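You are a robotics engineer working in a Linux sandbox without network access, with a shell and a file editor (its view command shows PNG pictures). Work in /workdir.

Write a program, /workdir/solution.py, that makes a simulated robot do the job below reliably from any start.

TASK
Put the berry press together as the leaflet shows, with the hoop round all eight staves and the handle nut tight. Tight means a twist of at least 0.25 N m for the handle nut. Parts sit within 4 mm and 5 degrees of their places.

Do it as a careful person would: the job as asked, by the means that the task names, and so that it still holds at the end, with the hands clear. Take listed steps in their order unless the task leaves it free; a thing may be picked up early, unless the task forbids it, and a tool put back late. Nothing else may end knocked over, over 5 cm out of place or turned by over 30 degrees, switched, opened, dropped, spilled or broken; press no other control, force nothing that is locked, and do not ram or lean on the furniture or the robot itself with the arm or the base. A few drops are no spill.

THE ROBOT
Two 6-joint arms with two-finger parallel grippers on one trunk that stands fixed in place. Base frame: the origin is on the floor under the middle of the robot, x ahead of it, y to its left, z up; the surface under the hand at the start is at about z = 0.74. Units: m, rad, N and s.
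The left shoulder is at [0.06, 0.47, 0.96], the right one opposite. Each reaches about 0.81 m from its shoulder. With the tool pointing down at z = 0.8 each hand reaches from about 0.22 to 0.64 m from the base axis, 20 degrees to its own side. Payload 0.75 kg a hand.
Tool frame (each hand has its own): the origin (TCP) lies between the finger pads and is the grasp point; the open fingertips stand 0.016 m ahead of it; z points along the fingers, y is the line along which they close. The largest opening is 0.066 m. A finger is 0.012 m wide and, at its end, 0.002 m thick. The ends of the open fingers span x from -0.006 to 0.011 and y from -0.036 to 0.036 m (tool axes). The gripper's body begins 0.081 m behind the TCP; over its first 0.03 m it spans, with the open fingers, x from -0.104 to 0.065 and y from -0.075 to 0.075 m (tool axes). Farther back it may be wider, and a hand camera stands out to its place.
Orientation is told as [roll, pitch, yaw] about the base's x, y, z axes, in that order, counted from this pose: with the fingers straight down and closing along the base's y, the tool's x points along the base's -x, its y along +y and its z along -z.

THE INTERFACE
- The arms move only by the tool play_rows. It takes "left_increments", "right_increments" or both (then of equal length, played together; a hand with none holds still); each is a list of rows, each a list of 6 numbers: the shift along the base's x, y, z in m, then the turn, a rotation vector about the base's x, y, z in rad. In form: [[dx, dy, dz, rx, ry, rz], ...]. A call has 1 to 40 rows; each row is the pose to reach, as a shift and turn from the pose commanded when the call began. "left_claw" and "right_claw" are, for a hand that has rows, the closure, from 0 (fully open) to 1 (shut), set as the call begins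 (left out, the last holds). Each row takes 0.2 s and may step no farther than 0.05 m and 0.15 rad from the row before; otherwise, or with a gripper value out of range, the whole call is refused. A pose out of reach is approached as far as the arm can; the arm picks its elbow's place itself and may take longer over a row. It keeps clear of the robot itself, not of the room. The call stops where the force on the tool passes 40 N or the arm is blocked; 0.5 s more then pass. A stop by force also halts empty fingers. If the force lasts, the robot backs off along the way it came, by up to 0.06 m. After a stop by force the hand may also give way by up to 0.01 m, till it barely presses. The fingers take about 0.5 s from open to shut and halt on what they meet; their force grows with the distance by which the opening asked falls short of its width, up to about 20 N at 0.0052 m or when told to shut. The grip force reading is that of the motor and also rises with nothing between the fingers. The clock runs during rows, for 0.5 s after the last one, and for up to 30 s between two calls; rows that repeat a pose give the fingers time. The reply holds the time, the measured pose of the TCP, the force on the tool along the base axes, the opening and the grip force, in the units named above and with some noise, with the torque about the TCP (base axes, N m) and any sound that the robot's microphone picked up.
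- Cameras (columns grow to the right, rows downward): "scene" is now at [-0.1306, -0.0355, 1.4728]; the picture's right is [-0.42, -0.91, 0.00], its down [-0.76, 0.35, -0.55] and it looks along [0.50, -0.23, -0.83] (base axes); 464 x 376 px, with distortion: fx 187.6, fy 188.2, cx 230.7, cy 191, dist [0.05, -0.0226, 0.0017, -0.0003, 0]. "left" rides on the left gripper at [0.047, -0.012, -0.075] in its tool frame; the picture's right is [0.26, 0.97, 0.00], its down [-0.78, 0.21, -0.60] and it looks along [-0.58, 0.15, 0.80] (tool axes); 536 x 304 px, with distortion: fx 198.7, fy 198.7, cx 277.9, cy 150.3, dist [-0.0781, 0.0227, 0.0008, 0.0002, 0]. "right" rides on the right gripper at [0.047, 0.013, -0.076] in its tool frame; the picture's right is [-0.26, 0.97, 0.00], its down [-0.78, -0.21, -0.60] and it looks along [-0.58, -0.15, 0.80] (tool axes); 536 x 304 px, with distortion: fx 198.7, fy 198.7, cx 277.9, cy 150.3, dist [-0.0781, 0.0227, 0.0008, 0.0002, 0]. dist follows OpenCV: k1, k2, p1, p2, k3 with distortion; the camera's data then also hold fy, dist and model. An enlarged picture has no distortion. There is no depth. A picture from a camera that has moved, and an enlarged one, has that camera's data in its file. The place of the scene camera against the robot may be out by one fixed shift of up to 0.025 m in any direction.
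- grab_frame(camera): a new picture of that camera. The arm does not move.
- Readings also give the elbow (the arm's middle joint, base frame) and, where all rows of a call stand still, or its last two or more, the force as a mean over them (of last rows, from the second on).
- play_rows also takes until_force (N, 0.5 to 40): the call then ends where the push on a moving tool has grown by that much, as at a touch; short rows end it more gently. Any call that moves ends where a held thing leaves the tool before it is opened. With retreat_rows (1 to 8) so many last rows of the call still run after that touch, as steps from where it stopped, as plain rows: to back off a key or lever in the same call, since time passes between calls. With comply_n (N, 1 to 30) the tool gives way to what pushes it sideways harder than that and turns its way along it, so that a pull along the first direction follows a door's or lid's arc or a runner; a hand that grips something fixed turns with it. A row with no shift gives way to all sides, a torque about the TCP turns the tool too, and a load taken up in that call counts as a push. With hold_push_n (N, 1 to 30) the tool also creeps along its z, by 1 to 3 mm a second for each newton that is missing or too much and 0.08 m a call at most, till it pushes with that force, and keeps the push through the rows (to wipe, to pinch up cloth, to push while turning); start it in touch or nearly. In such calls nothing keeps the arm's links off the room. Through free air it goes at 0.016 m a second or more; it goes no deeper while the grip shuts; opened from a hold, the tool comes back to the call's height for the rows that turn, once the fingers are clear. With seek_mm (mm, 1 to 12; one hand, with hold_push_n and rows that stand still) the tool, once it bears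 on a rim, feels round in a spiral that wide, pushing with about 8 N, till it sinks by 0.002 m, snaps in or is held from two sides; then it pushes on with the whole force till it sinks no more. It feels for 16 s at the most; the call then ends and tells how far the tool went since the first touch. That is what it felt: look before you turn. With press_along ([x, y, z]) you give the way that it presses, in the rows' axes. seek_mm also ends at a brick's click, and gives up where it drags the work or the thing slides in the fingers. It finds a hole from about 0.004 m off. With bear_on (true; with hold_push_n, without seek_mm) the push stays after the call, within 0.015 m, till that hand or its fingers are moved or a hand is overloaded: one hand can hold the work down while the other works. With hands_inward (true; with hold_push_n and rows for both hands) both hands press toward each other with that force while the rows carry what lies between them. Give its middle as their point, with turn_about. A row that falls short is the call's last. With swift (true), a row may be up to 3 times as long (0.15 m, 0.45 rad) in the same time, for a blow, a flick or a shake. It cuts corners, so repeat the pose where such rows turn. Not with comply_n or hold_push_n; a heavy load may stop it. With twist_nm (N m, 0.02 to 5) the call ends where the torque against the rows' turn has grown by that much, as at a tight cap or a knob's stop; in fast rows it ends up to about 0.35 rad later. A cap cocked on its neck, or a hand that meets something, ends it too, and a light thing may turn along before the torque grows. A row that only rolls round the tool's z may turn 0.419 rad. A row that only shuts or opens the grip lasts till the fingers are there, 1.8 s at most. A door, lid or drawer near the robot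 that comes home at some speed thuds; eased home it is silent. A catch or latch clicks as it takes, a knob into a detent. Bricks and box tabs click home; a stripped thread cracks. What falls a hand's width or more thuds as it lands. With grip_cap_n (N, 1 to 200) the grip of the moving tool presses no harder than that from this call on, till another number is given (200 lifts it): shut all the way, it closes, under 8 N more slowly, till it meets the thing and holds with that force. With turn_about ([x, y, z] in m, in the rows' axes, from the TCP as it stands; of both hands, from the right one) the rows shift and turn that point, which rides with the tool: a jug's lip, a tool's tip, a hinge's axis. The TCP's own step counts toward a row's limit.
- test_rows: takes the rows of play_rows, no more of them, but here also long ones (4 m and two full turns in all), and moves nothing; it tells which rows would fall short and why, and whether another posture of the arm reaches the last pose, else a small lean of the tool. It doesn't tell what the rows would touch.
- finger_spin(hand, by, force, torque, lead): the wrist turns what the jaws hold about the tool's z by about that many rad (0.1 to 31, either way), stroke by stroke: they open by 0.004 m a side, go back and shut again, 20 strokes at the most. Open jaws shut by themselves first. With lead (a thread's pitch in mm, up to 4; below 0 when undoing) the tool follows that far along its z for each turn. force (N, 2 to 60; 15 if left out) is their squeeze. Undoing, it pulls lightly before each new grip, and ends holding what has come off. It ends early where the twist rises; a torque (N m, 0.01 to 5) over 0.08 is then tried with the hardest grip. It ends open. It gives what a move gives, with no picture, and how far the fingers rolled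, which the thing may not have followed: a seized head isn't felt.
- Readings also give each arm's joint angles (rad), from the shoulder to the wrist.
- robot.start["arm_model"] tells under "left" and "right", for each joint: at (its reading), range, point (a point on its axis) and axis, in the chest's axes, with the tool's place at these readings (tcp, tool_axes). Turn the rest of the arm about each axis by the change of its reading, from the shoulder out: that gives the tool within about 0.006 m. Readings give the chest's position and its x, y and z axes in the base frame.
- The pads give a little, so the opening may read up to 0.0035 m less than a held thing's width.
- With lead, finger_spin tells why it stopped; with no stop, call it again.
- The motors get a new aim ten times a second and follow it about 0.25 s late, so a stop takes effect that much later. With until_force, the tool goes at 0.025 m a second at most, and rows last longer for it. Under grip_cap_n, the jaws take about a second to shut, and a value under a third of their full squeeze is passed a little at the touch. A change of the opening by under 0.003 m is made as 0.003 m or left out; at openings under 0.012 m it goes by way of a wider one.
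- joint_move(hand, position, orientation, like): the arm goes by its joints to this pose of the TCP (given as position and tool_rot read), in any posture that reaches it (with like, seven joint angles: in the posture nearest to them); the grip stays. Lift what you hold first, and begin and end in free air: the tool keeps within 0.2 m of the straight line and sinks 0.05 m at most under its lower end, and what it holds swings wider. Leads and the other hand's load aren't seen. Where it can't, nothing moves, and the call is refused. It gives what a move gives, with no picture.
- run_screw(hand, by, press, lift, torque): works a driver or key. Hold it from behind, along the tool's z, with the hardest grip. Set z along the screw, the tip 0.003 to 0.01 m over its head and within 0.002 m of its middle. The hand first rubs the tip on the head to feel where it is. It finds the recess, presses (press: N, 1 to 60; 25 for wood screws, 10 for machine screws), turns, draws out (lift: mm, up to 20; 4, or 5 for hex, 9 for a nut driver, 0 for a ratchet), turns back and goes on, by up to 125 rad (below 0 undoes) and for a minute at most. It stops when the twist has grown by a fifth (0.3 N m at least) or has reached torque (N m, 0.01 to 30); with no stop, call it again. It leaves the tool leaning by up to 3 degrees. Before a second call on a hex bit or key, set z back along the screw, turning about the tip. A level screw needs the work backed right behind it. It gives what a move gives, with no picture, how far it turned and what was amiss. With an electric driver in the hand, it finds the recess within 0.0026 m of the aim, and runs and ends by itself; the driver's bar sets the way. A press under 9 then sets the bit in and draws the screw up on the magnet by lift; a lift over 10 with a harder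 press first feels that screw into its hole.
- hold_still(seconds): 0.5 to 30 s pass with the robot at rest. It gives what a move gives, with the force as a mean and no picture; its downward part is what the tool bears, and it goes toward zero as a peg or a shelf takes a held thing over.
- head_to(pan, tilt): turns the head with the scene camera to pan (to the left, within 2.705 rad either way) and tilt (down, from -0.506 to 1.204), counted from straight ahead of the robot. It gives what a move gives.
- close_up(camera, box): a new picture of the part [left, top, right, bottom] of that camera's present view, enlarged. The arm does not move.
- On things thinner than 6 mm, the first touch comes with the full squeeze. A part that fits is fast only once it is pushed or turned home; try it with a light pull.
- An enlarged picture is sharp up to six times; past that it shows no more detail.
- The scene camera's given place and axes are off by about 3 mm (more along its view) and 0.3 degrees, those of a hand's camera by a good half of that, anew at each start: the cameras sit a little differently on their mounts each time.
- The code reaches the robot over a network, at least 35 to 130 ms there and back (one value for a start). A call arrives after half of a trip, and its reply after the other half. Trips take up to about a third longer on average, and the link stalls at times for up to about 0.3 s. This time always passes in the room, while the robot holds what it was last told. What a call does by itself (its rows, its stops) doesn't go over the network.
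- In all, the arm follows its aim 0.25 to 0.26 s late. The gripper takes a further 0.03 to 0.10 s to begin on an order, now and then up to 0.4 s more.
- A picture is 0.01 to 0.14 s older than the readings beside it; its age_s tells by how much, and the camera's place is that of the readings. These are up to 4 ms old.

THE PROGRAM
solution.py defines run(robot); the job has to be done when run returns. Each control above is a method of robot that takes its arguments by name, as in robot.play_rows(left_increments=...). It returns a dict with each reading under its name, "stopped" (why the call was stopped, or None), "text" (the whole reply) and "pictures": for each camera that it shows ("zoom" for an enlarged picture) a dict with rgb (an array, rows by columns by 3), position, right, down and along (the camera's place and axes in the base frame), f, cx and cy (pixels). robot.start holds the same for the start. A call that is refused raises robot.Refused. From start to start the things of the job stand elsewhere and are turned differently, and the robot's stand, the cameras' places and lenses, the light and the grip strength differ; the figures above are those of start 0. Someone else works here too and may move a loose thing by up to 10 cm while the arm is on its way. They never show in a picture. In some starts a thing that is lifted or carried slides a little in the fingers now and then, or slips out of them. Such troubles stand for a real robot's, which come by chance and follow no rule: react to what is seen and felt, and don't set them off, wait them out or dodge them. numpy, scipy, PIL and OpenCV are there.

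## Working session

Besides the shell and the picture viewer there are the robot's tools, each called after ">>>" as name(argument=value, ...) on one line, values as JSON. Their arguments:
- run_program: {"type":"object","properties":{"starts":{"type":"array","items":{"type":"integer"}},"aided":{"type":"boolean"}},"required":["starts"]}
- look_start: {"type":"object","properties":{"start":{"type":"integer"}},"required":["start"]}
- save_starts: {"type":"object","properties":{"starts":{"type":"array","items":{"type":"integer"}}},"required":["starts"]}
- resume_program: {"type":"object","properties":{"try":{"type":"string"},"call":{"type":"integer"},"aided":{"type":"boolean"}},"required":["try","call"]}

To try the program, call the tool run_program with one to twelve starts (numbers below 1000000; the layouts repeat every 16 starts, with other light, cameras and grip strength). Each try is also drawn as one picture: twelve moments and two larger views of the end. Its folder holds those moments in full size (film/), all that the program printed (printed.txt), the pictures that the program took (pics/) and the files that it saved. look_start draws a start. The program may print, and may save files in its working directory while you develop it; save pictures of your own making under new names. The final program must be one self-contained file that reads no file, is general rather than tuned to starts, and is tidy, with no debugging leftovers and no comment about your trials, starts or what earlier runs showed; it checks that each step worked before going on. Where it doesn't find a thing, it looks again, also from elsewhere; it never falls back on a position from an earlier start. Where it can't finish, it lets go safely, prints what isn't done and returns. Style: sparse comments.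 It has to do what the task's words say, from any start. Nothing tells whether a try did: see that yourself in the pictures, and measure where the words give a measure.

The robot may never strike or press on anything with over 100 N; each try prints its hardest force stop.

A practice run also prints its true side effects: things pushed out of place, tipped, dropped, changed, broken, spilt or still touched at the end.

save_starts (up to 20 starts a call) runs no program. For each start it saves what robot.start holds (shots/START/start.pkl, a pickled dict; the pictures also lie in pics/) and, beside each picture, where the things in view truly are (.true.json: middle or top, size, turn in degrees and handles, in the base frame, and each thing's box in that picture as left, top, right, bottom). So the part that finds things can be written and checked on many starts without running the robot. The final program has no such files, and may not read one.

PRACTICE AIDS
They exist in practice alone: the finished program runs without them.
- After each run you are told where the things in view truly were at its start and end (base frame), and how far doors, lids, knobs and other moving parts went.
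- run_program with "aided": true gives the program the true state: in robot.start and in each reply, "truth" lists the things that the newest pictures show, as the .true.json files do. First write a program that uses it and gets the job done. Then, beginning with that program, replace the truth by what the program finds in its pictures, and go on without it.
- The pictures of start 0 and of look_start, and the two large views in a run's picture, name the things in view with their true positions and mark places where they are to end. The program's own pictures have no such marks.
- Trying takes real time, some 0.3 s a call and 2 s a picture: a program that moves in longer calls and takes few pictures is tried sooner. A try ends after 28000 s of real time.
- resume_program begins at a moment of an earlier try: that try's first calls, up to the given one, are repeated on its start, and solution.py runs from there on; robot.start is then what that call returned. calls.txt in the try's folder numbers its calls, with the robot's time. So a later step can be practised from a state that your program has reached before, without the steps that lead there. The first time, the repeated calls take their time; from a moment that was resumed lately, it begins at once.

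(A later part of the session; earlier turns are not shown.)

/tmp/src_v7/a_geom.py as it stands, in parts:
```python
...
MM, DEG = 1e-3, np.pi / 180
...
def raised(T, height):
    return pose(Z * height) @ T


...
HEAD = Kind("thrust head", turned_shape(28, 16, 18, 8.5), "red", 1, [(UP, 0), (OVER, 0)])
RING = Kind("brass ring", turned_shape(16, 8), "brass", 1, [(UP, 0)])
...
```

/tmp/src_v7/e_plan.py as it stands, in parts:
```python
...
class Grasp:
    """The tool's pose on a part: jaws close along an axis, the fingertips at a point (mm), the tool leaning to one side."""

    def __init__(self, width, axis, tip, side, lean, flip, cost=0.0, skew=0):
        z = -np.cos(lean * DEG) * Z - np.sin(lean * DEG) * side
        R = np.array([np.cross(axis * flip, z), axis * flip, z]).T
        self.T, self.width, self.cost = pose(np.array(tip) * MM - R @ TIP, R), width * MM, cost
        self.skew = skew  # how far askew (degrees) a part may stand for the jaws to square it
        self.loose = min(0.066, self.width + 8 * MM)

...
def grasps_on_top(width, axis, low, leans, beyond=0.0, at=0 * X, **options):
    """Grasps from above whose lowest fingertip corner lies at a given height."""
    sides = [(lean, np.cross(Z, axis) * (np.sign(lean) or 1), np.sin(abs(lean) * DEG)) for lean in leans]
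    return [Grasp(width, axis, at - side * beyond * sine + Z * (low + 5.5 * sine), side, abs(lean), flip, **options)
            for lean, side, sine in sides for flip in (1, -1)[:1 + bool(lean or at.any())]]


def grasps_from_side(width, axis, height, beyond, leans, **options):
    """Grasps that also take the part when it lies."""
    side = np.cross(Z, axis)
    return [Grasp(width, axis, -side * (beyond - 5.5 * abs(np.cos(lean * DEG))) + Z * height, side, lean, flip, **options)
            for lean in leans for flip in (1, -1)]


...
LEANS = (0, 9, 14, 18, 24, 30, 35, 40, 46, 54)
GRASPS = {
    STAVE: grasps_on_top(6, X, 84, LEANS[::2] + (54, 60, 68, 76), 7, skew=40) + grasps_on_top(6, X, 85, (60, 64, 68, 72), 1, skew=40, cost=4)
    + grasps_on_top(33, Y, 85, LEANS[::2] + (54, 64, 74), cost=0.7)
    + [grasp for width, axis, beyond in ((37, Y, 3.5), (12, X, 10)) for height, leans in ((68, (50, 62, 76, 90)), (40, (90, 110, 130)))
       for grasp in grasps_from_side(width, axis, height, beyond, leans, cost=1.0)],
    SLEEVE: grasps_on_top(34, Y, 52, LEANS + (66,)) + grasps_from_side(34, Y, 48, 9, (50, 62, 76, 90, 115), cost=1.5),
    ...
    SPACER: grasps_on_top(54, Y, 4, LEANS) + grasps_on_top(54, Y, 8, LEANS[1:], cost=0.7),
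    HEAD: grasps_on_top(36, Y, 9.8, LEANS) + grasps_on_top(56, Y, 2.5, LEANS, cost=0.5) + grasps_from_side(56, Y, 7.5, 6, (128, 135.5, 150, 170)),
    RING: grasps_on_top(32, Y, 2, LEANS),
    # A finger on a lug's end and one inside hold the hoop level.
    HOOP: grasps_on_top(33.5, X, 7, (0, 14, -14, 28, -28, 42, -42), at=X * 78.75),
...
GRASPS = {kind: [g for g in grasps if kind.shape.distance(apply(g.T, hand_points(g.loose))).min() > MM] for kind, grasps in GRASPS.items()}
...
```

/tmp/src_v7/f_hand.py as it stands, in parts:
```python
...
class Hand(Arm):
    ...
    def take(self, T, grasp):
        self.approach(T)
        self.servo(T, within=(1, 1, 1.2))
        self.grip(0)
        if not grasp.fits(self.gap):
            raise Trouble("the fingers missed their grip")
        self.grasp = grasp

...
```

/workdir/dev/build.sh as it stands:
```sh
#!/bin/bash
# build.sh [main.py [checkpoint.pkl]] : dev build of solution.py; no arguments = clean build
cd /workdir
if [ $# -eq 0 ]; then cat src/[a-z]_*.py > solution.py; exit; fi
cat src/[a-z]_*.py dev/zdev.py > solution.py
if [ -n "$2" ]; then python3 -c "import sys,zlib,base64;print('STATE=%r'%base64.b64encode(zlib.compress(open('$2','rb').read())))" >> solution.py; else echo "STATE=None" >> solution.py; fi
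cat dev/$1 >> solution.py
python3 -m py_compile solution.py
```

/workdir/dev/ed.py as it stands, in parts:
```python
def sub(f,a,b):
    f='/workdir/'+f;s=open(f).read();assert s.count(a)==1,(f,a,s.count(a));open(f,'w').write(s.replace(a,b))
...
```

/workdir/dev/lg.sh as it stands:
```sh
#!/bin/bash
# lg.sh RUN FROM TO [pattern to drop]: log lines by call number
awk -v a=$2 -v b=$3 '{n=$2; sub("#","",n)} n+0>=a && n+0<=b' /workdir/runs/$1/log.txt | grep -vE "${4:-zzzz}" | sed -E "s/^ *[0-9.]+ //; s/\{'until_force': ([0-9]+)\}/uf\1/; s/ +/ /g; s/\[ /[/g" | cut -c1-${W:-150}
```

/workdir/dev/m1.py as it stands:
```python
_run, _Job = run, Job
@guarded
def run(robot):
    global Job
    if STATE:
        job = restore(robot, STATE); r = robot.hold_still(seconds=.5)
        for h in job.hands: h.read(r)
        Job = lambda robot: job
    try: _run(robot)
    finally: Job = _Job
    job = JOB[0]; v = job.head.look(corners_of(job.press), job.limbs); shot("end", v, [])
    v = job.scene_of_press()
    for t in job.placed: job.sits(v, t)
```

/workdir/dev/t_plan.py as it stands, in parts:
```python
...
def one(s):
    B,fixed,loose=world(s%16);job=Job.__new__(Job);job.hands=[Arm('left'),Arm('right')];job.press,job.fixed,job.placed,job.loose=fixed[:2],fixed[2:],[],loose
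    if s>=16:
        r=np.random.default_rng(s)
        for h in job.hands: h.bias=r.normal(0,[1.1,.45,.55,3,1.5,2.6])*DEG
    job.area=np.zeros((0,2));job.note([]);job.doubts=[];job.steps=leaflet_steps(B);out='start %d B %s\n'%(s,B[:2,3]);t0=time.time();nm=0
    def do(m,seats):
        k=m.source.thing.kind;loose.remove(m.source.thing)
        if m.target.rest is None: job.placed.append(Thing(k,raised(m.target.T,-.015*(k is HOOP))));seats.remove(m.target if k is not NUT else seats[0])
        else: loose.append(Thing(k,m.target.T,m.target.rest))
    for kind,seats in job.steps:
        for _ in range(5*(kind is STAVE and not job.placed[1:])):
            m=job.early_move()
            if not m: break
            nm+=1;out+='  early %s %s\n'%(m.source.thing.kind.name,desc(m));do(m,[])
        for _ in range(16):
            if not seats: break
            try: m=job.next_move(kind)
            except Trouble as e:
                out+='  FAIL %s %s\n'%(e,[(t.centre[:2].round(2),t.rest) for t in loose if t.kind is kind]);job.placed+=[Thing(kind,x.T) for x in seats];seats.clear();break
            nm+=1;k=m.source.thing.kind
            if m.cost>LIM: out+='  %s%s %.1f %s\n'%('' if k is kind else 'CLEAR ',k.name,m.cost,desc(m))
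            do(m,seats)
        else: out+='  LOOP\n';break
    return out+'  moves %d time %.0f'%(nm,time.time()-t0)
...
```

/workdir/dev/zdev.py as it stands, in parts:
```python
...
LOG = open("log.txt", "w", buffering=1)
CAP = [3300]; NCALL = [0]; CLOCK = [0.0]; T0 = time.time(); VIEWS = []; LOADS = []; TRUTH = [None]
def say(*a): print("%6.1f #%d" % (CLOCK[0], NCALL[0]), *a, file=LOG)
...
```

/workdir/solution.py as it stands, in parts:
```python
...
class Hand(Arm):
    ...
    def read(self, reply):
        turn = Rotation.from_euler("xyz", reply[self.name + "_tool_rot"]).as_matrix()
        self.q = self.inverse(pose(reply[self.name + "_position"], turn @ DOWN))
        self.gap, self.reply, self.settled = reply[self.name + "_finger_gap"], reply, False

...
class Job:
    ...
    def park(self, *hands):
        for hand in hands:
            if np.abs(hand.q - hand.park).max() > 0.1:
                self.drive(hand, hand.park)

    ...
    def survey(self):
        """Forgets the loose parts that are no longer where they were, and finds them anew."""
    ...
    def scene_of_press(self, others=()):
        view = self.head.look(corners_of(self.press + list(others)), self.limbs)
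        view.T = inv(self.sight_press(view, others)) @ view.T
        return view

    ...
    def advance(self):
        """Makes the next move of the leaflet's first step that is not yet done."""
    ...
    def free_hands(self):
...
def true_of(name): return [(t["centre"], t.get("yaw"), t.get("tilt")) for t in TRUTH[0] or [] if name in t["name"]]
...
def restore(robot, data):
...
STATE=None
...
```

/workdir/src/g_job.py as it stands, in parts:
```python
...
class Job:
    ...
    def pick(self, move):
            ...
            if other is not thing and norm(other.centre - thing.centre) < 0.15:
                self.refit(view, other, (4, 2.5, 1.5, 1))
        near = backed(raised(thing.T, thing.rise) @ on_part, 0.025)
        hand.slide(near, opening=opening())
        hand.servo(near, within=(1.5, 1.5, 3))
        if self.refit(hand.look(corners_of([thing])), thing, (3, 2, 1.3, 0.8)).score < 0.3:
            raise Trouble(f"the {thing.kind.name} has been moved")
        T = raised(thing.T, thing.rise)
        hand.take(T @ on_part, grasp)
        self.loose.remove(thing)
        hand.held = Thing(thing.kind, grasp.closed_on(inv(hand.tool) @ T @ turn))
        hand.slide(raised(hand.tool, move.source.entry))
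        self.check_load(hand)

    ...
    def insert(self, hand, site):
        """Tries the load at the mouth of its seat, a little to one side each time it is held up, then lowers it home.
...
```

```bash
cd /workdir; export OMP_NUM_THREADS=1 OPENBLAS_NUM_THREADS=1; python3 - <<'E'
import sys; sys.path.insert(0,'dev')
from ed import *
sub('src/e_plan.py','''lean, flip, cost=0.0, skew=0):''','''lean, flip, cost=0.0, skew=0, sink=0.0):''')
sub('src/e_plan.py','''        self.loose = min(''','''        self.sink = sink * MM  # on low parts the fingertips go on down until they all but touch
        self.loose = min(''')
sub('src/e_plan.py','''    HEAD: grasps_on_top(36, Y, 9.8, LEANS) + grasps_on_top(56, Y, 2.5, LEANS, cost=0.5) + grasps_from_side(56, Y, 7.5, 6, (128, 135.5, 150, 170)),
    RING: grasps_on_top(32, Y, 2, LEANS),
''','''    HEAD: grasps_on_top(56, Y, 2, LEANS, 7, sink=1.7) + grasps_on_top(36, Y, 9.8, LEANS, 7, sink=1, cost=2.5)
    + grasps_from_side(56, Y, 7.5, 6, (128, 135.5, 150, 170)),
    RING: grasps_on_top(32, Y, 2, LEANS, 7, sink=1.7),
''')
sub('src/g_job.py','''        hand.take(T @ on_part, grasp)
''','''        hand.take(raised(T @ on_part, -grasp.sink), grasp)
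''')
E
cd dev; python3 -c "
from lib import *
print({k.name:len(g) for k,g in GRASPS.items()})"; cd ..; ls runs/036_start73/ck07* runs/036_start71/ck07*; cat dev/m10.py; grep -n "^790\|^ *790" runs/036_start73/calls.txt | cut -c1-150; sed -n '/^def finger_shape/,/^$/p' src/a_geom.py
```

```text
{'stave': 68, 'sleeve': 31, 'pressing disc': 19, 'spacer': 37, 'thrust head': 46, 'brass ring': 19, 'hoop': 14, 'handle nut': 55}
runs/036_start71/ck0718.pkl
runs/036_start71/ck0755.pkl
runs/036_start71/ck0790.pkl
runs/036_start73/ck0710.pkl
runs/036_start73/ck0751.pkl
runs/036_start73/ck0790.pkl
_run, _Job = run, Job
@guarded
def run(robot):
    job = restore(robot, STATE); r = robot.hold_still(seconds=.5)
    for h in job.hands: h.read(r)
    for k, ss in job.steps:
        for s in ss: s.lands = None
    job.doubts, job.setbacks = [], []
    job.survey()
    for n in range(ROUNDS):
        try: job.advance()
        except Trouble as e: print(e); job.free_hands(); job.survey()
        job.park(*job.hands); job.head.look(corners_of(job.press), job.limbs, 200); print(true_of("thrust"), [(t.centre / MM, t.rest) for t in job.loose if t.kind is HEAD])
        if any(t.kind is HEAD for t in job.placed): break
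ROUNDS = 4
790:790 1023.8 s close_up
def finger_shape(side):
    wrist = slab(-22.5, 22, 6, 25.5, -42.5, -42.5)
    heel = np.r_[slab(-22.5, 27.8, 6, 26.6, -45.8, -57.8)]
    pieces = [np.r_[slab(-2, 9, 0, 2.1, 16, 16), wrist], np.r_[wrist, heel], slab(-22, 21, 6, 26.6, -57.8, -81)]
    return Shape([p * [1, side, 1] for p in pieces], step=6 * MM)
```

```bash
cd /workdir; cat > dev/m11.py <<'E'
@guarded
def run(robot):
    r = robot.hold_still(seconds=.5)
    job = restore(robot, STATE if r["clock"] > 950 else STATE2)
    for h in job.hands: h.read(r)
    job.doubts, job.setbacks = [], []
    for n in range(5):
        try: job.advance()
        except Trouble as e: print(str(e)[:90]); job.free_hands(); job.survey()
        if any(t.kind is RING for t in job.placed): break
    job.park(*job.hands); job.scene_of_press(); print(true_of("thrust"), true_of("brass"))
E
dev/build.sh m11.py runs/036_start73/ck0790.pkl; python3 -c "import sys,zlib,base64;print('STATE2=%r'%base64.b64encode(zlib.compress(open('runs/036_start71/ck0718.pkl','rb').read())))" >> solution.py; python3 -m py_compile solution.py
```

```text
(no output)
```

>>> resume_program(try="036_start73", call=790, aided=true)

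```text
start 73: the program ran to its end; ended at 1162 s after 127 calls; force stops 0; side effects: none; picture: runs/037_start73/film.png
truly, at the start (base frame, m): screw sleeve middle [0.41, 0.025, 0.775], turned 24.0 degrees; oak pressing disc middle [0.558, -0.625, 0.754], turned -10.0 degrees; spacer block middle [0.66, -0.189, 0.749], turned -165.0 degrees; spacer block middle [0.32, 0.044, 0.749], turned -156.0 degrees; thrust head middle [0.344, -0.464, 0.748], turned 18.0 degrees; brass ring middle [0.361, -0.617, 0.744], turned -62.0 degrees; basket stave middle [0.599, -0.131, 0.79], turned 169.0 degrees; basket stave middle [0.305, -0.186, 0.79], turned 152.0 degrees; basket stave middle [0.702, 0.22, 0.79], turned -3.0 degrees; basket stave middle [0.385, -0.089, 0.79], turned -128.0 degrees; basket stave middle [0.654, -0.051, 0.79], turned 172.0 degrees; basket stave middle [0.65, 0.056, 0.79], turned -78.0 degrees; basket stave middle [0.33, -0.255, 0.79], turned 87.0 degrees; basket stave middle [0.434, 0.1, 0.79], turned 165.0 degrees; iron hoop middle [0.539, -0.411, 0.748], turned 23.0 degrees; handle nut middle [0.471, -0.059, 0.752], turned -14.0 degrees
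truly, at the end (base frame, m): screw sleeve middle [0.495, -0.199, 0.811], turned 12.0 degrees; oak pressing disc middle [0.495, -0.2, 0.86], turned -28.0 degrees; spacer block middle [0.496, -0.2, 0.901], turned 143.0 degrees; spacer block middle [0.496, -0.2, 0.883], turned 149.0 degrees; thrust head middle [0.496, -0.199, 0.918], turned -166.0 degrees; brass ring middle [0.496, -0.199, 0.93], turned -144.0 degrees; basket stave middle [0.495, -0.142, 0.826], turned 90.0 degrees; basket stave middle [0.553, -0.2, 0.826], turned 0.0 degrees; basket stave middle [0.495, -0.258, 0.826], turned 90.0 degrees; basket stave middle [0.536, -0.241, 0.826], turned -44.0 degrees; basket stave middle [0.454, -0.159, 0.826], turned 135.0 degrees; basket stave middle [0.454, -0.241, 0.826], turned -135.0 degrees; basket stave middle [0.536, -0.159, 0.826], turned -135.0 degrees; basket stave middle [0.437, -0.2, 0.826], turned 180.0 degrees; iron hoop middle [0.495, -0.201, 0.864], turned 90.0 degrees; handle nut middle [0.471, -0.059, 0.752], turned -14.0 degrees
the right arm was stopped on its way: stopped in row 4 (right hand): the held thing left t
[([0.496, -0.199, 0.918], -166.0, 0)] [([0.496, -0.199, 0.93], -144.0, 0)]
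```

```bash
cd /workdir; W=150 dev/lg.sh 037_start73 790 850 | grep -v "refit\|HEADREST" | cut -c1-140 | head -48; W=150 dev/lg.sh 036_start73 802 810 | cut -c1-140
```

```text
#790 PICK thrust head right at [343.4 -451.4 748. ] rest 0 w 36 tilt 14 skew 0 cost 2.8 to [494.5 -187. 909.5] None real 1618
#791 play r 15 m err [-1.7 -1.3 1.8] [-1.8 0.8 -0.1] q 1.61 1.38 F [10.6 3.4 0.3] gap 52.3 
#792 play r 14 mFalse err [-5.6 -2.7 7.3] [-0.9 2.8 -0.2] q 2.03 1.14 F [2.6 -0.3 2.9] gap 52.3 
#793 play r 1 err [-1.2 -0.8 -0.3] [-0.1 0.4 -0. ] q 2.05 1.08 F [3.7 0.8 0.9] gap 52.3 
#796 play r 4 err [0.6 0. 1.3] [0.1 -0. -0.3] q 2.09 0.97 F [0.6 -0.4 2.6] gap 52.3 
#799 play r 1 p err [-0.2 0. -0.3] [-0.1 -0.2 0. ] q 2.10 0.94 F [1.9 -1. 2.8] gap 52.3 
#800 play r 1 p err [0.7 0.1 -0.3] [-0.1 -0.2 0. ] q 2.11 0.91 F [1.3 -0.6 3. ] gap 52.3 
#801 play r 1 p err [0.9 0.2 -0.7] [-0. -0.2 0. ] q 2.12 0.88 F [0.8 0.4 3.6] gap 52.3 
#802 play r 1 err [0.7 0.2 0. ] [-0. -0.2 0.2] q 2.12 0.87 F [0.9 1.4 7.9] gap 52.3 
#803 play r 3 err [0.1 -0.2 0. ] [-0.1 -0.1 0. ] q 2.12 0.87 F [3.7 0.7 9.2] gap 34.4 
#804 play r 4 err [1.2 0.4 -2.6] [0.2 -0.2 0. ] q 2.12 0.95 F [-0.2 0.3 -9. ] gap 34.4 
#806 creep [0.7 -0.1 1. ]
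#806 load sup 0.89 seen 93 [-0.3 0.3 0.8] [-0. -0.2 0. ] truth [0.7 -0.5 1.2]
#807 ! play_rows stopped in row 4 (right hand): the held thing left the tool; the commanded pose is now the measured one
#807 play r 15 m err [-100.1 -97.4 -53.6] [-6.9 6.8 -83.4] q 1.99 1.30 F [-0.1 -0.9 -0.1] gap 0.0 STOP
#807 TROUBLE the right arm was stopped on its way: stopped in row 4 (right hand): the held thing left the tool; the commanded pose is now th
#807 FREE [(None, 21.8), ('thrust head', 0.0)]
#809 play r 3 err [0.5 0.4 -0.2] [0.1 -0.2 -0.1] q 1.99 1.30 F [2.1 0.5 1.2] gap 6.1 
#810 play r 5 err [-0.1 -0.5 -1. ] [-0. 0.3 0. ] q 1.89 1.43 F [0.6 0.5 -5.6] gap 6.1 
#811 play r 7 mFalse err [2.9 0. 1.7] [0. -0.4 -0.1] q 1.64 1.87 F [-0.5 1.3 -4.8] gap 6.1 
#829 found thrust head [349.2 -449.3 748. ] rest 0 score 0.95
#829 PICK thrust head right at [349.2 -449.3 748. ] rest 0 w 36 tilt 9 skew 0 cost 2.9 to [494.5 -187. 909.5] None real 1683
#830 play r 10 mFalse err [-7.7 0.7 0.7] [-0. 0.4 0.1] q 2.14 0.97 F [1.2 -1.3 4. ] gap 51.9 
#831 play r 1 err [0.9 0.1 -0.7] [0.1 0.2 0.1] q 2.11 0.97 F [-6.9 0.5 2.1] gap 51.9 
#834 play r 4 err [1.9 -0.7 -1.3] [0.3 -0.2 -0.1] q 2.14 0.86 F [0.6 1.6 2.8] gap 51.9 
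#835 play r 1 err [-0.1 -0.5 -0.7] [-0.3 0. -0.2] q 2.15 0.86 F [6.8 -1.2 -5.1] gap 51.9 
#838 play r 1 p err [-0.6 0.6 -0.6] [-0. 0.1 -0. ] q 2.16 0.83 F [0.8 0.9 2.5] gap 51.9 
#839 play r 1 p err [0.1 -0.1 -0.2] [0.1 0.2 -0. ] q 2.16 0.81 F [1.7 1.4 3.9] gap 51.9 
#840 play r 1 p err [-0.5 -0.2 0.1] [0.1 -0.1 0. ] q 2.17 0.77 F [2. 0.1 3.5] gap 51.9 
#841 play r 1 err [-0.7 -0.1 0.3] [0.1 0.3 -0.2] q 2.17 0.78 F [-7.2 -1. 8.1] gap 51.9 
#842 play r 3 err [0.6 -0.6 -0.1] [-0.2 -0.1 0.3] q 2.17 0.78 F [-4. -2. 6.6] gap 35.3 
#843 play r 4 err [-0.2 1.6 -1.8] [0.3 -0. 0.2] q 2.16 0.86 F [-1.3 0.3 -7.6] gap 35.3 
#845 load sup 0.89 seen 108 [-0.2 0.2 0.7] [0.1 -0.3 0. ] truth [0.6 -0.5 1.3]
#846 play r 15 m err [1.4 -0.6 -5.3] [0.5 1.4 -0.4] q 1.53 1.40 F [-8.8 -2.6 -4. ] gap 35.3 
#847 play r 14 mFalse err [1.3 -0.5 -8.3] [-0.6 2.6 -0.4] q 1.10 1.49 F [1.1 0.7 2.1] gap 34.9 
#849 press sup 0.73 seen 774 [-0. -0.7 0.3] [-0.1 -0. 0.1]
#850 press(scene) sup 0.78 seen 1255 [1. -0.3 -0.6] [0.1 -0. -0.1]
#802 play r 1 p err [-0.2 -0.4 -0.7] [0.1 -0. -0.2] q 2.10 0.91 F [0.7 1. 3.2] gap 52.3 
#803 play r 1 p err [-0.5 -0.3 -0.2] [0. 0.2 -0.1] q 2.11 0.89 F [1.7 0.1 3.3] gap 52.3 
#804 play r 1 err [-0.3 -0.1 -0.2] [0.1 -0. -0.1] q 2.12 0.88 F [2.8 -0.8 2.7] gap 52.3 
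#805 play r 3 err [0.1 0. -0.2] [0. 0. 0.] q 2.12 0.88 F [-3.2 -0.8 5. ] gap 34.4 
#806 play r 4 err [0.6 -0.9 -1.1] [-0.2 0.3 0.2] q 2.10 0.97 F [-1. -0.8 -8. ] gap 34.4 
#808 load sup 0.90 seen 93 [-0.4 0.2 0.4] [0. -0.3 0. ] truth [-0.3 -0.5 1.1]
#809 ! play_rows stopped in row 4 (right hand): the held thing left the tool; the commanded pose is now the measured one
#809 play r 15 m err [-99.7 -97.9 -50.8] [-7.6 6.9 -83.3] q 1.98 1.32 F [0.1 0. -0.5] gap 0.0 STOP
#809 TROUBLE the right arm was stopped on its way: stopped in row 4 (right hand): the held thing left the tool; the commanded pose is now th
#809 FREE [(None, 21.8), ('thrust head', 0.0)]
```

```bash
cd /workdir; sed -i 's/sink=1, cost=2.5)/sink=1, cost=5)/' src/e_plan.py; dev/build.sh m11.py runs/036_start73/ck0790.pkl; python3 -c "import sys,zlib,base64;print('STATE2=%r'%base64.b64encode(zlib.compress(open('runs/036_start71/ck0718.pkl','rb').read())))" >> solution.py; python3 -m py_compile solution.py
```

```text
(no output)
```

>>> resume_program(try="036_start73", call=790, aided=true)

```text
start 73: the program ran to its end; ended at 1126 s after 88 calls; force stops 0; side effects: none; picture: runs/038_start73/film.png
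truly, at the start (base frame, m): screw sleeve middle [0.41, 0.025, 0.775], turned 24.0 degrees; oak pressing disc middle [0.558, -0.625, 0.754], turned -10.0 degrees; spacer block middle [0.66, -0.189, 0.749], turned -165.0 degrees; spacer block middle [0.32, 0.044, 0.749], turned -156.0 degrees; thrust head middle [0.344, -0.464, 0.748], turned 18.0 degrees; brass ring middle [0.361, -0.617, 0.744], turned -62.0 degrees; basket stave middle [0.599, -0.131, 0.79], turned 169.0 degrees; basket stave middle [0.305, -0.186, 0.79], turned 152.0 degrees; basket stave middle [0.702, 0.22, 0.79], turned -3.0 degrees; basket stave middle [0.385, -0.089, 0.79], turned -128.0 degrees; basket stave middle [0.654, -0.051, 0.79], turned 172.0 degrees; basket stave middle [0.65, 0.056, 0.79], turned -78.0 degrees; basket stave middle [0.33, -0.255, 0.79], turned 87.0 degrees; basket stave middle [0.434, 0.1, 0.79], turned 165.0 degrees; iron hoop middle [0.539, -0.411, 0.748], turned 23.0 degrees; handle nut middle [0.471, -0.059, 0.752], turned -14.0 degrees
truly, at the end (base frame, m): screw sleeve middle [0.496, -0.199, 0.811], turned 12.0 degrees; oak pressing disc middle [0.495, -0.2, 0.86], turned -29.0 degrees; spacer block middle [0.496, -0.199, 0.901], turned 142.0 degrees; spacer block middle [0.496, -0.2, 0.883], turned 148.0 degrees; thrust head middle [0.495, -0.201, 0.918], turned -75.0 degrees; brass ring middle [0.494, -0.2, 0.93], turned -160.0 degrees; basket stave middle [0.495, -0.142, 0.826], turned 90.0 degrees; basket stave middle [0.553, -0.2, 0.826], turned 0.0 degrees; basket stave middle [0.495, -0.258, 0.826], turned 90.0 degrees; basket stave middle [0.536, -0.241, 0.826], turned -44.0 degrees; basket stave middle [0.454, -0.159, 0.826], turned 135.0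 degrees; basket stave middle [0.454, -0.241, 0.826], turned -135.0 degrees; basket stave middle [0.536, -0.159, 0.826], turned -135.0 degrees; basket stave middle [0.437, -0.2, 0.826], turned 180.0 degrees; iron hoop middle [0.495, -0.201, 0.864], turned 90.0 degrees; handle nut middle [0.471, -0.059, 0.752], turned -14.0 degrees
[([0.495, -0.201, 0.918], -75.0, 0)] [([0.494, -0.2, 0.93], -160.0, 0)]
```

```bash
cd /workdir; W=150 dev/lg.sh 038_start73 790 840 | grep -v "refit\|HEADREST" | cut -c1-140 | head -40
```

```text
#790 PICK thrust head right at [343.4 -451.4 748. ] rest 0 w 56 tilt 14 skew 0 cost 4.2 to [494.5 -187. 909.5] None real 2
#791 play r 15 m err [-0.7 -0.9 3.4] [-1.8 0.6 0.1] q 1.65 1.36 F [9.5 2.8 -1.6] gap 65.9 
#792 play r 14 mFalse err [-5.5 -2.7 7.7] [-0.9 2.7 -0.3] q 2.03 1.12 F [1.5 0.9 3.5] gap 65.9 
#793 play r 1 err [-0.6 -0.7 0.1] [-0.1 0.2 -0.1] q 2.05 1.05 F [0.2 0.4 3.2] gap 65.9 
#796 play r 4 err [-0.2 1.2 0.3] [0.1 -0.3 0.1] q 2.10 0.94 F [1.5 0.1 3.4] gap 65.9 
#799 play r 1 p err [-0.7 0.8 0. ] [0.1 0.1 0.5] q 2.10 0.91 F [0.7 1. 3.5] gap 65.9 
#800 play r 1 p err [0.4 -0.2 -0. ] [0. 0.2 -0.1] q 2.11 0.89 F [0.8 1. 3. ] gap 65.9 
#801 play r 1 p err [-0.2 -0. -0.2] [0.1 0.1 -0.2] q 2.12 0.86 F [0.8 0.6 3.6] gap 65.9 
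#802 play r 1 p err [-0.9 -1.4 -0.9] [-0.4 0.1 -0.2] q 2.12 0.85 F [1.4 0.6 4.8] gap 65.9 
#803 play r 1 err [-2.4 -0.6 -0.3] [-0.2 0.5 -0.1] q 2.12 0.86 F [-3.1 0. -0.5] gap 65.9 
#804 play r 1 err [2. 0.8 0.4] [0.2 -0.1 0. ] q 2.11 0.85 F [-2.9 -0.4 -0.8] gap 65.9 
#805 play r 1 err [0.5 0.3 -0.8] [0.2 -0.3 0.2] q 2.12 0.84 F [7.5 -0.7 -4.7] gap 65.9 
#806 play r 3 err [-0.7 -0.5 0.2] [-0.3 0. -0.1] q 2.12 0.84 F [4.8 0.2 0.3] gap 53.6 
#807 play r 4 err [-2.1 -0.4 -2.1] [-0.1 0.6 -0.1] q 2.12 0.93 F [-0.9 -1.1 -7.6] gap 53.6 
#809 load sup 0.94 seen 113 [0.6 0.2 0.4] [0.1 -0.3 0.1] truth [0.1 -1. 1.3]
#810 play r 19 mFalse err [4.2 0.8 -9.6] [-2.6 1.6 0.9] q 1.08 1.50 F [1.3 -0.9 2.3] gap 53.6 
#812 press sup 0.74 seen 605 [0.3 -0.1 0.1] [0.1 0. 0.3]
#813 press(scene) sup 0.79 seen 1256 [1. -0.3 -0.6] [0.1 -0. -0.1]
#814 load sup 0.93 seen 204 [-1.1 -0.1 4.9] [-0.1 0.3 -0. ] truth [-0.3 0.1 1.2]
#815 play r 1 err [2.1 -2.6 -2.2] [-0.3 0.3 -0.5] q 1.17 1.42 F [14. 7.2 0.5] gap 53.6 
#816 play r 1 err [-0.2 0.7 -1.1] [0.3 0.2 -0.2] q 1.19 1.40 F [15.1 6.4 -0.5] gap 53.6 
#817 play r 1 err [-0.9 -0.2 -0.4] [-0.1 0.1 -0. ] q 1.19 1.41 F [3.1 1.3 -5.8] gap 53.6 
#818 play r 1 err [-0.5 -0. 0.7] [-0.1 -0. 0.1] q 1.18 1.41 F [-2.2 -1.8 -6.2] gap 53.6 
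#819 play r 1 p err [-0.4 -0.1 -0.5] [-0. -0.1 0.3] q 1.20 1.40 F [9.5 4. 0.2] gap 53.6 
#820 play r 6 u6 p err [-0.6 -0.4 2.4] [-0. -0.4 -0.3] q 1.23 1.36 F [1.8 1. 1.1] gap 53.6 
#820 feel left 2.5 [-0.5 -0.4 2.4]
#821 play r 1 p err [-0.7 0.9 -0.1] [0.3 0.1 0.2] q 1.23 1.36 F [-9.3 -4.6 -2.3] gap 53.6 
#822 play r 7 u7 p err [-0.9 -0.2 5.6] [0.3 -0. -0. ] q 1.29 1.28 F [0.1 0.3 -1. ] gap 53.6 STOP
#823 play r 2 u7 p err [-0.9 -0.4 5.6] [0.1 -0.1 0.1] q 1.29 1.28 F [-2.7 -1. -2.1] gap 53.6 STOP
#824 play r 1 p err [-0.8 -0.4 3.1] [0.1 -0.1 0.2] q 1.29 1.28 F [-10.3 -5. -1.1] gap 53.6 
#825 play r 1 p err [-0.5 -0.3 3. ] [-0.2 -0.1 -0.2] q 1.29 1.28 F [-11.8 -5.7 1.9] gap 53.6 
#825 feel left 5.7 [-0.5 -0.3 5.7]
#825 lower [-0.5 -0.3 1.7]
#827 load sup 0.93 seen 90 [0. 0.1 -0. ] [0. -0.2 0. ] truth [-0.4 -0.3 1.3]
#828 play r 3 err [0.4 -0.8 -2.2] [-0.3 -0. -0.1] q 1.29 1.28 F [3. 2.3 -2.4] gap 63.4 
#829 play r 6 err [-2.1 2. 4.4] [-0.2 -0. 0.1] q 1.17 1.45 F [0.8 0.4 -5. ] gap 63.4 
#831 press sup 0.78 seen 1109 [0.2 0.2 -0. ] [0.2 -0.1 0.2]
#831 SITS thrust head True sup 0.89 seen 96 [-0.2 -0.4 1.7] [-0.6 1. 0.2]
#831 placed thrust head truth [-0.4 1.1 -0.5]
#831 PICK brass ring right at [358.5 -603.5 744. ] rest 0 w 32 tilt 9 skew 0 cost 5.0 to [494.5 -187. 925.5] None real 90
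```

```bash
cd /workdir; export OMP_NUM_THREADS=1 OPENBLAS_NUM_THREADS=1
sed -i 's/CAP = \[3300\]/CAP = [4200]/' dev/zdev.py; cd dev; sed -i 's/if m.cost>LIM:/if m.cost>LIM or k is HEAD and m.grasp.width<.05:/' t_plan.py; LIM=16 python3 t_plan.py 2>&1 | grep -v "early\|^start" | cut -c1-150 | tr '\n' ';'; cd ..; dev/build.sh m1.py
```

```text
  moves 21 time 25;  moves 16 time 14;  moves 20 time 25;  moves 18 time 16;  stave 16.0 l w6 tilt 76 skew -13 from [0.76 0.17] rest 0 to [0.32 0.04] 0;  FAIL no brass ring is within reach [(array([ 0.48, -0.4 ]), 0)];  moves 18 time 20;  moves 19 time 18;  moves 19 time 19;  moves 18 time 18;  moves 19 time 18;  moves 21 time 25;  moves 19 time 16;  FAIL no brass ring is within reach [(array([ 0.52, -0.51]), 0)];  moves 17 time 15;  FAIL no brass ring is within reach [(array([ 0.38, -0.55]), 0)];  moves 16 time 13;  moves 18 time 12;  moves 18 time 14;  stave 17.7 l w6 tilt 76 skew 40 from [0.72 0.07] rest 0 to [0.3 0. ] 0;  moves 20 time 16;
```

```bash
cd /workdir; export OMP_NUM_THREADS=1 OPENBLAS_NUM_THREADS=1; sed -i 's/RING: grasps_on_top(32, Y, 2, LEANS, 7, sink=1.7)/RING: grasps_on_top(32, Y, 3.5, LEANS, 7, sink=3.2)/; s/HEAD: grasps_on_top(56, Y, 2, LEANS, 7, sink=1.7)/HEAD: grasps_on_top(56, Y, 3.5, LEANS, 7, sink=3.2)/' src/e_plan.py; cd dev; sed -i 's/k is HEAD and m.grasp.width<.05:/k is HEAD and m.grasp.width<.05 or k in (HEAD,RING) and m.cost>7:/' t_plan.py; LIM=16 python3 t_plan.py 2>&1 | grep -v "early\|^start" | sed 's/ time.*//' | cut -c1-90 | tr '\n' ';';  LIM=18 python3 t_plan.py 20 27 28 25 36 43 2>&1 | grep -v "early\|^start" | sed 's/ time.*//' | cut -c1-90 | tr '\n' ';'; cd ..; dev/build.sh m1.py
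```

```text
  moves 21;  moves 16;  moves 20;  moves 18;  stave 16.0 l w6 tilt 76 skew -13 from [0.76 0.17] rest 0 to [0.32 0.04] 0;  moves 19;  moves 19;  moves 19;  moves 18;  moves 19;  moves 21;  moves 19;  moves 18;  moves 17;  moves 18;  moves 18;  stave 17.7 l w6 tilt 76 skew 40 from [0.72 0.07] rest 0 to [0.3 0. ] 0;  moves 20;  moves 19;  moves 18;  moves 17;  moves 21;  moves 20;  moves 18;
```

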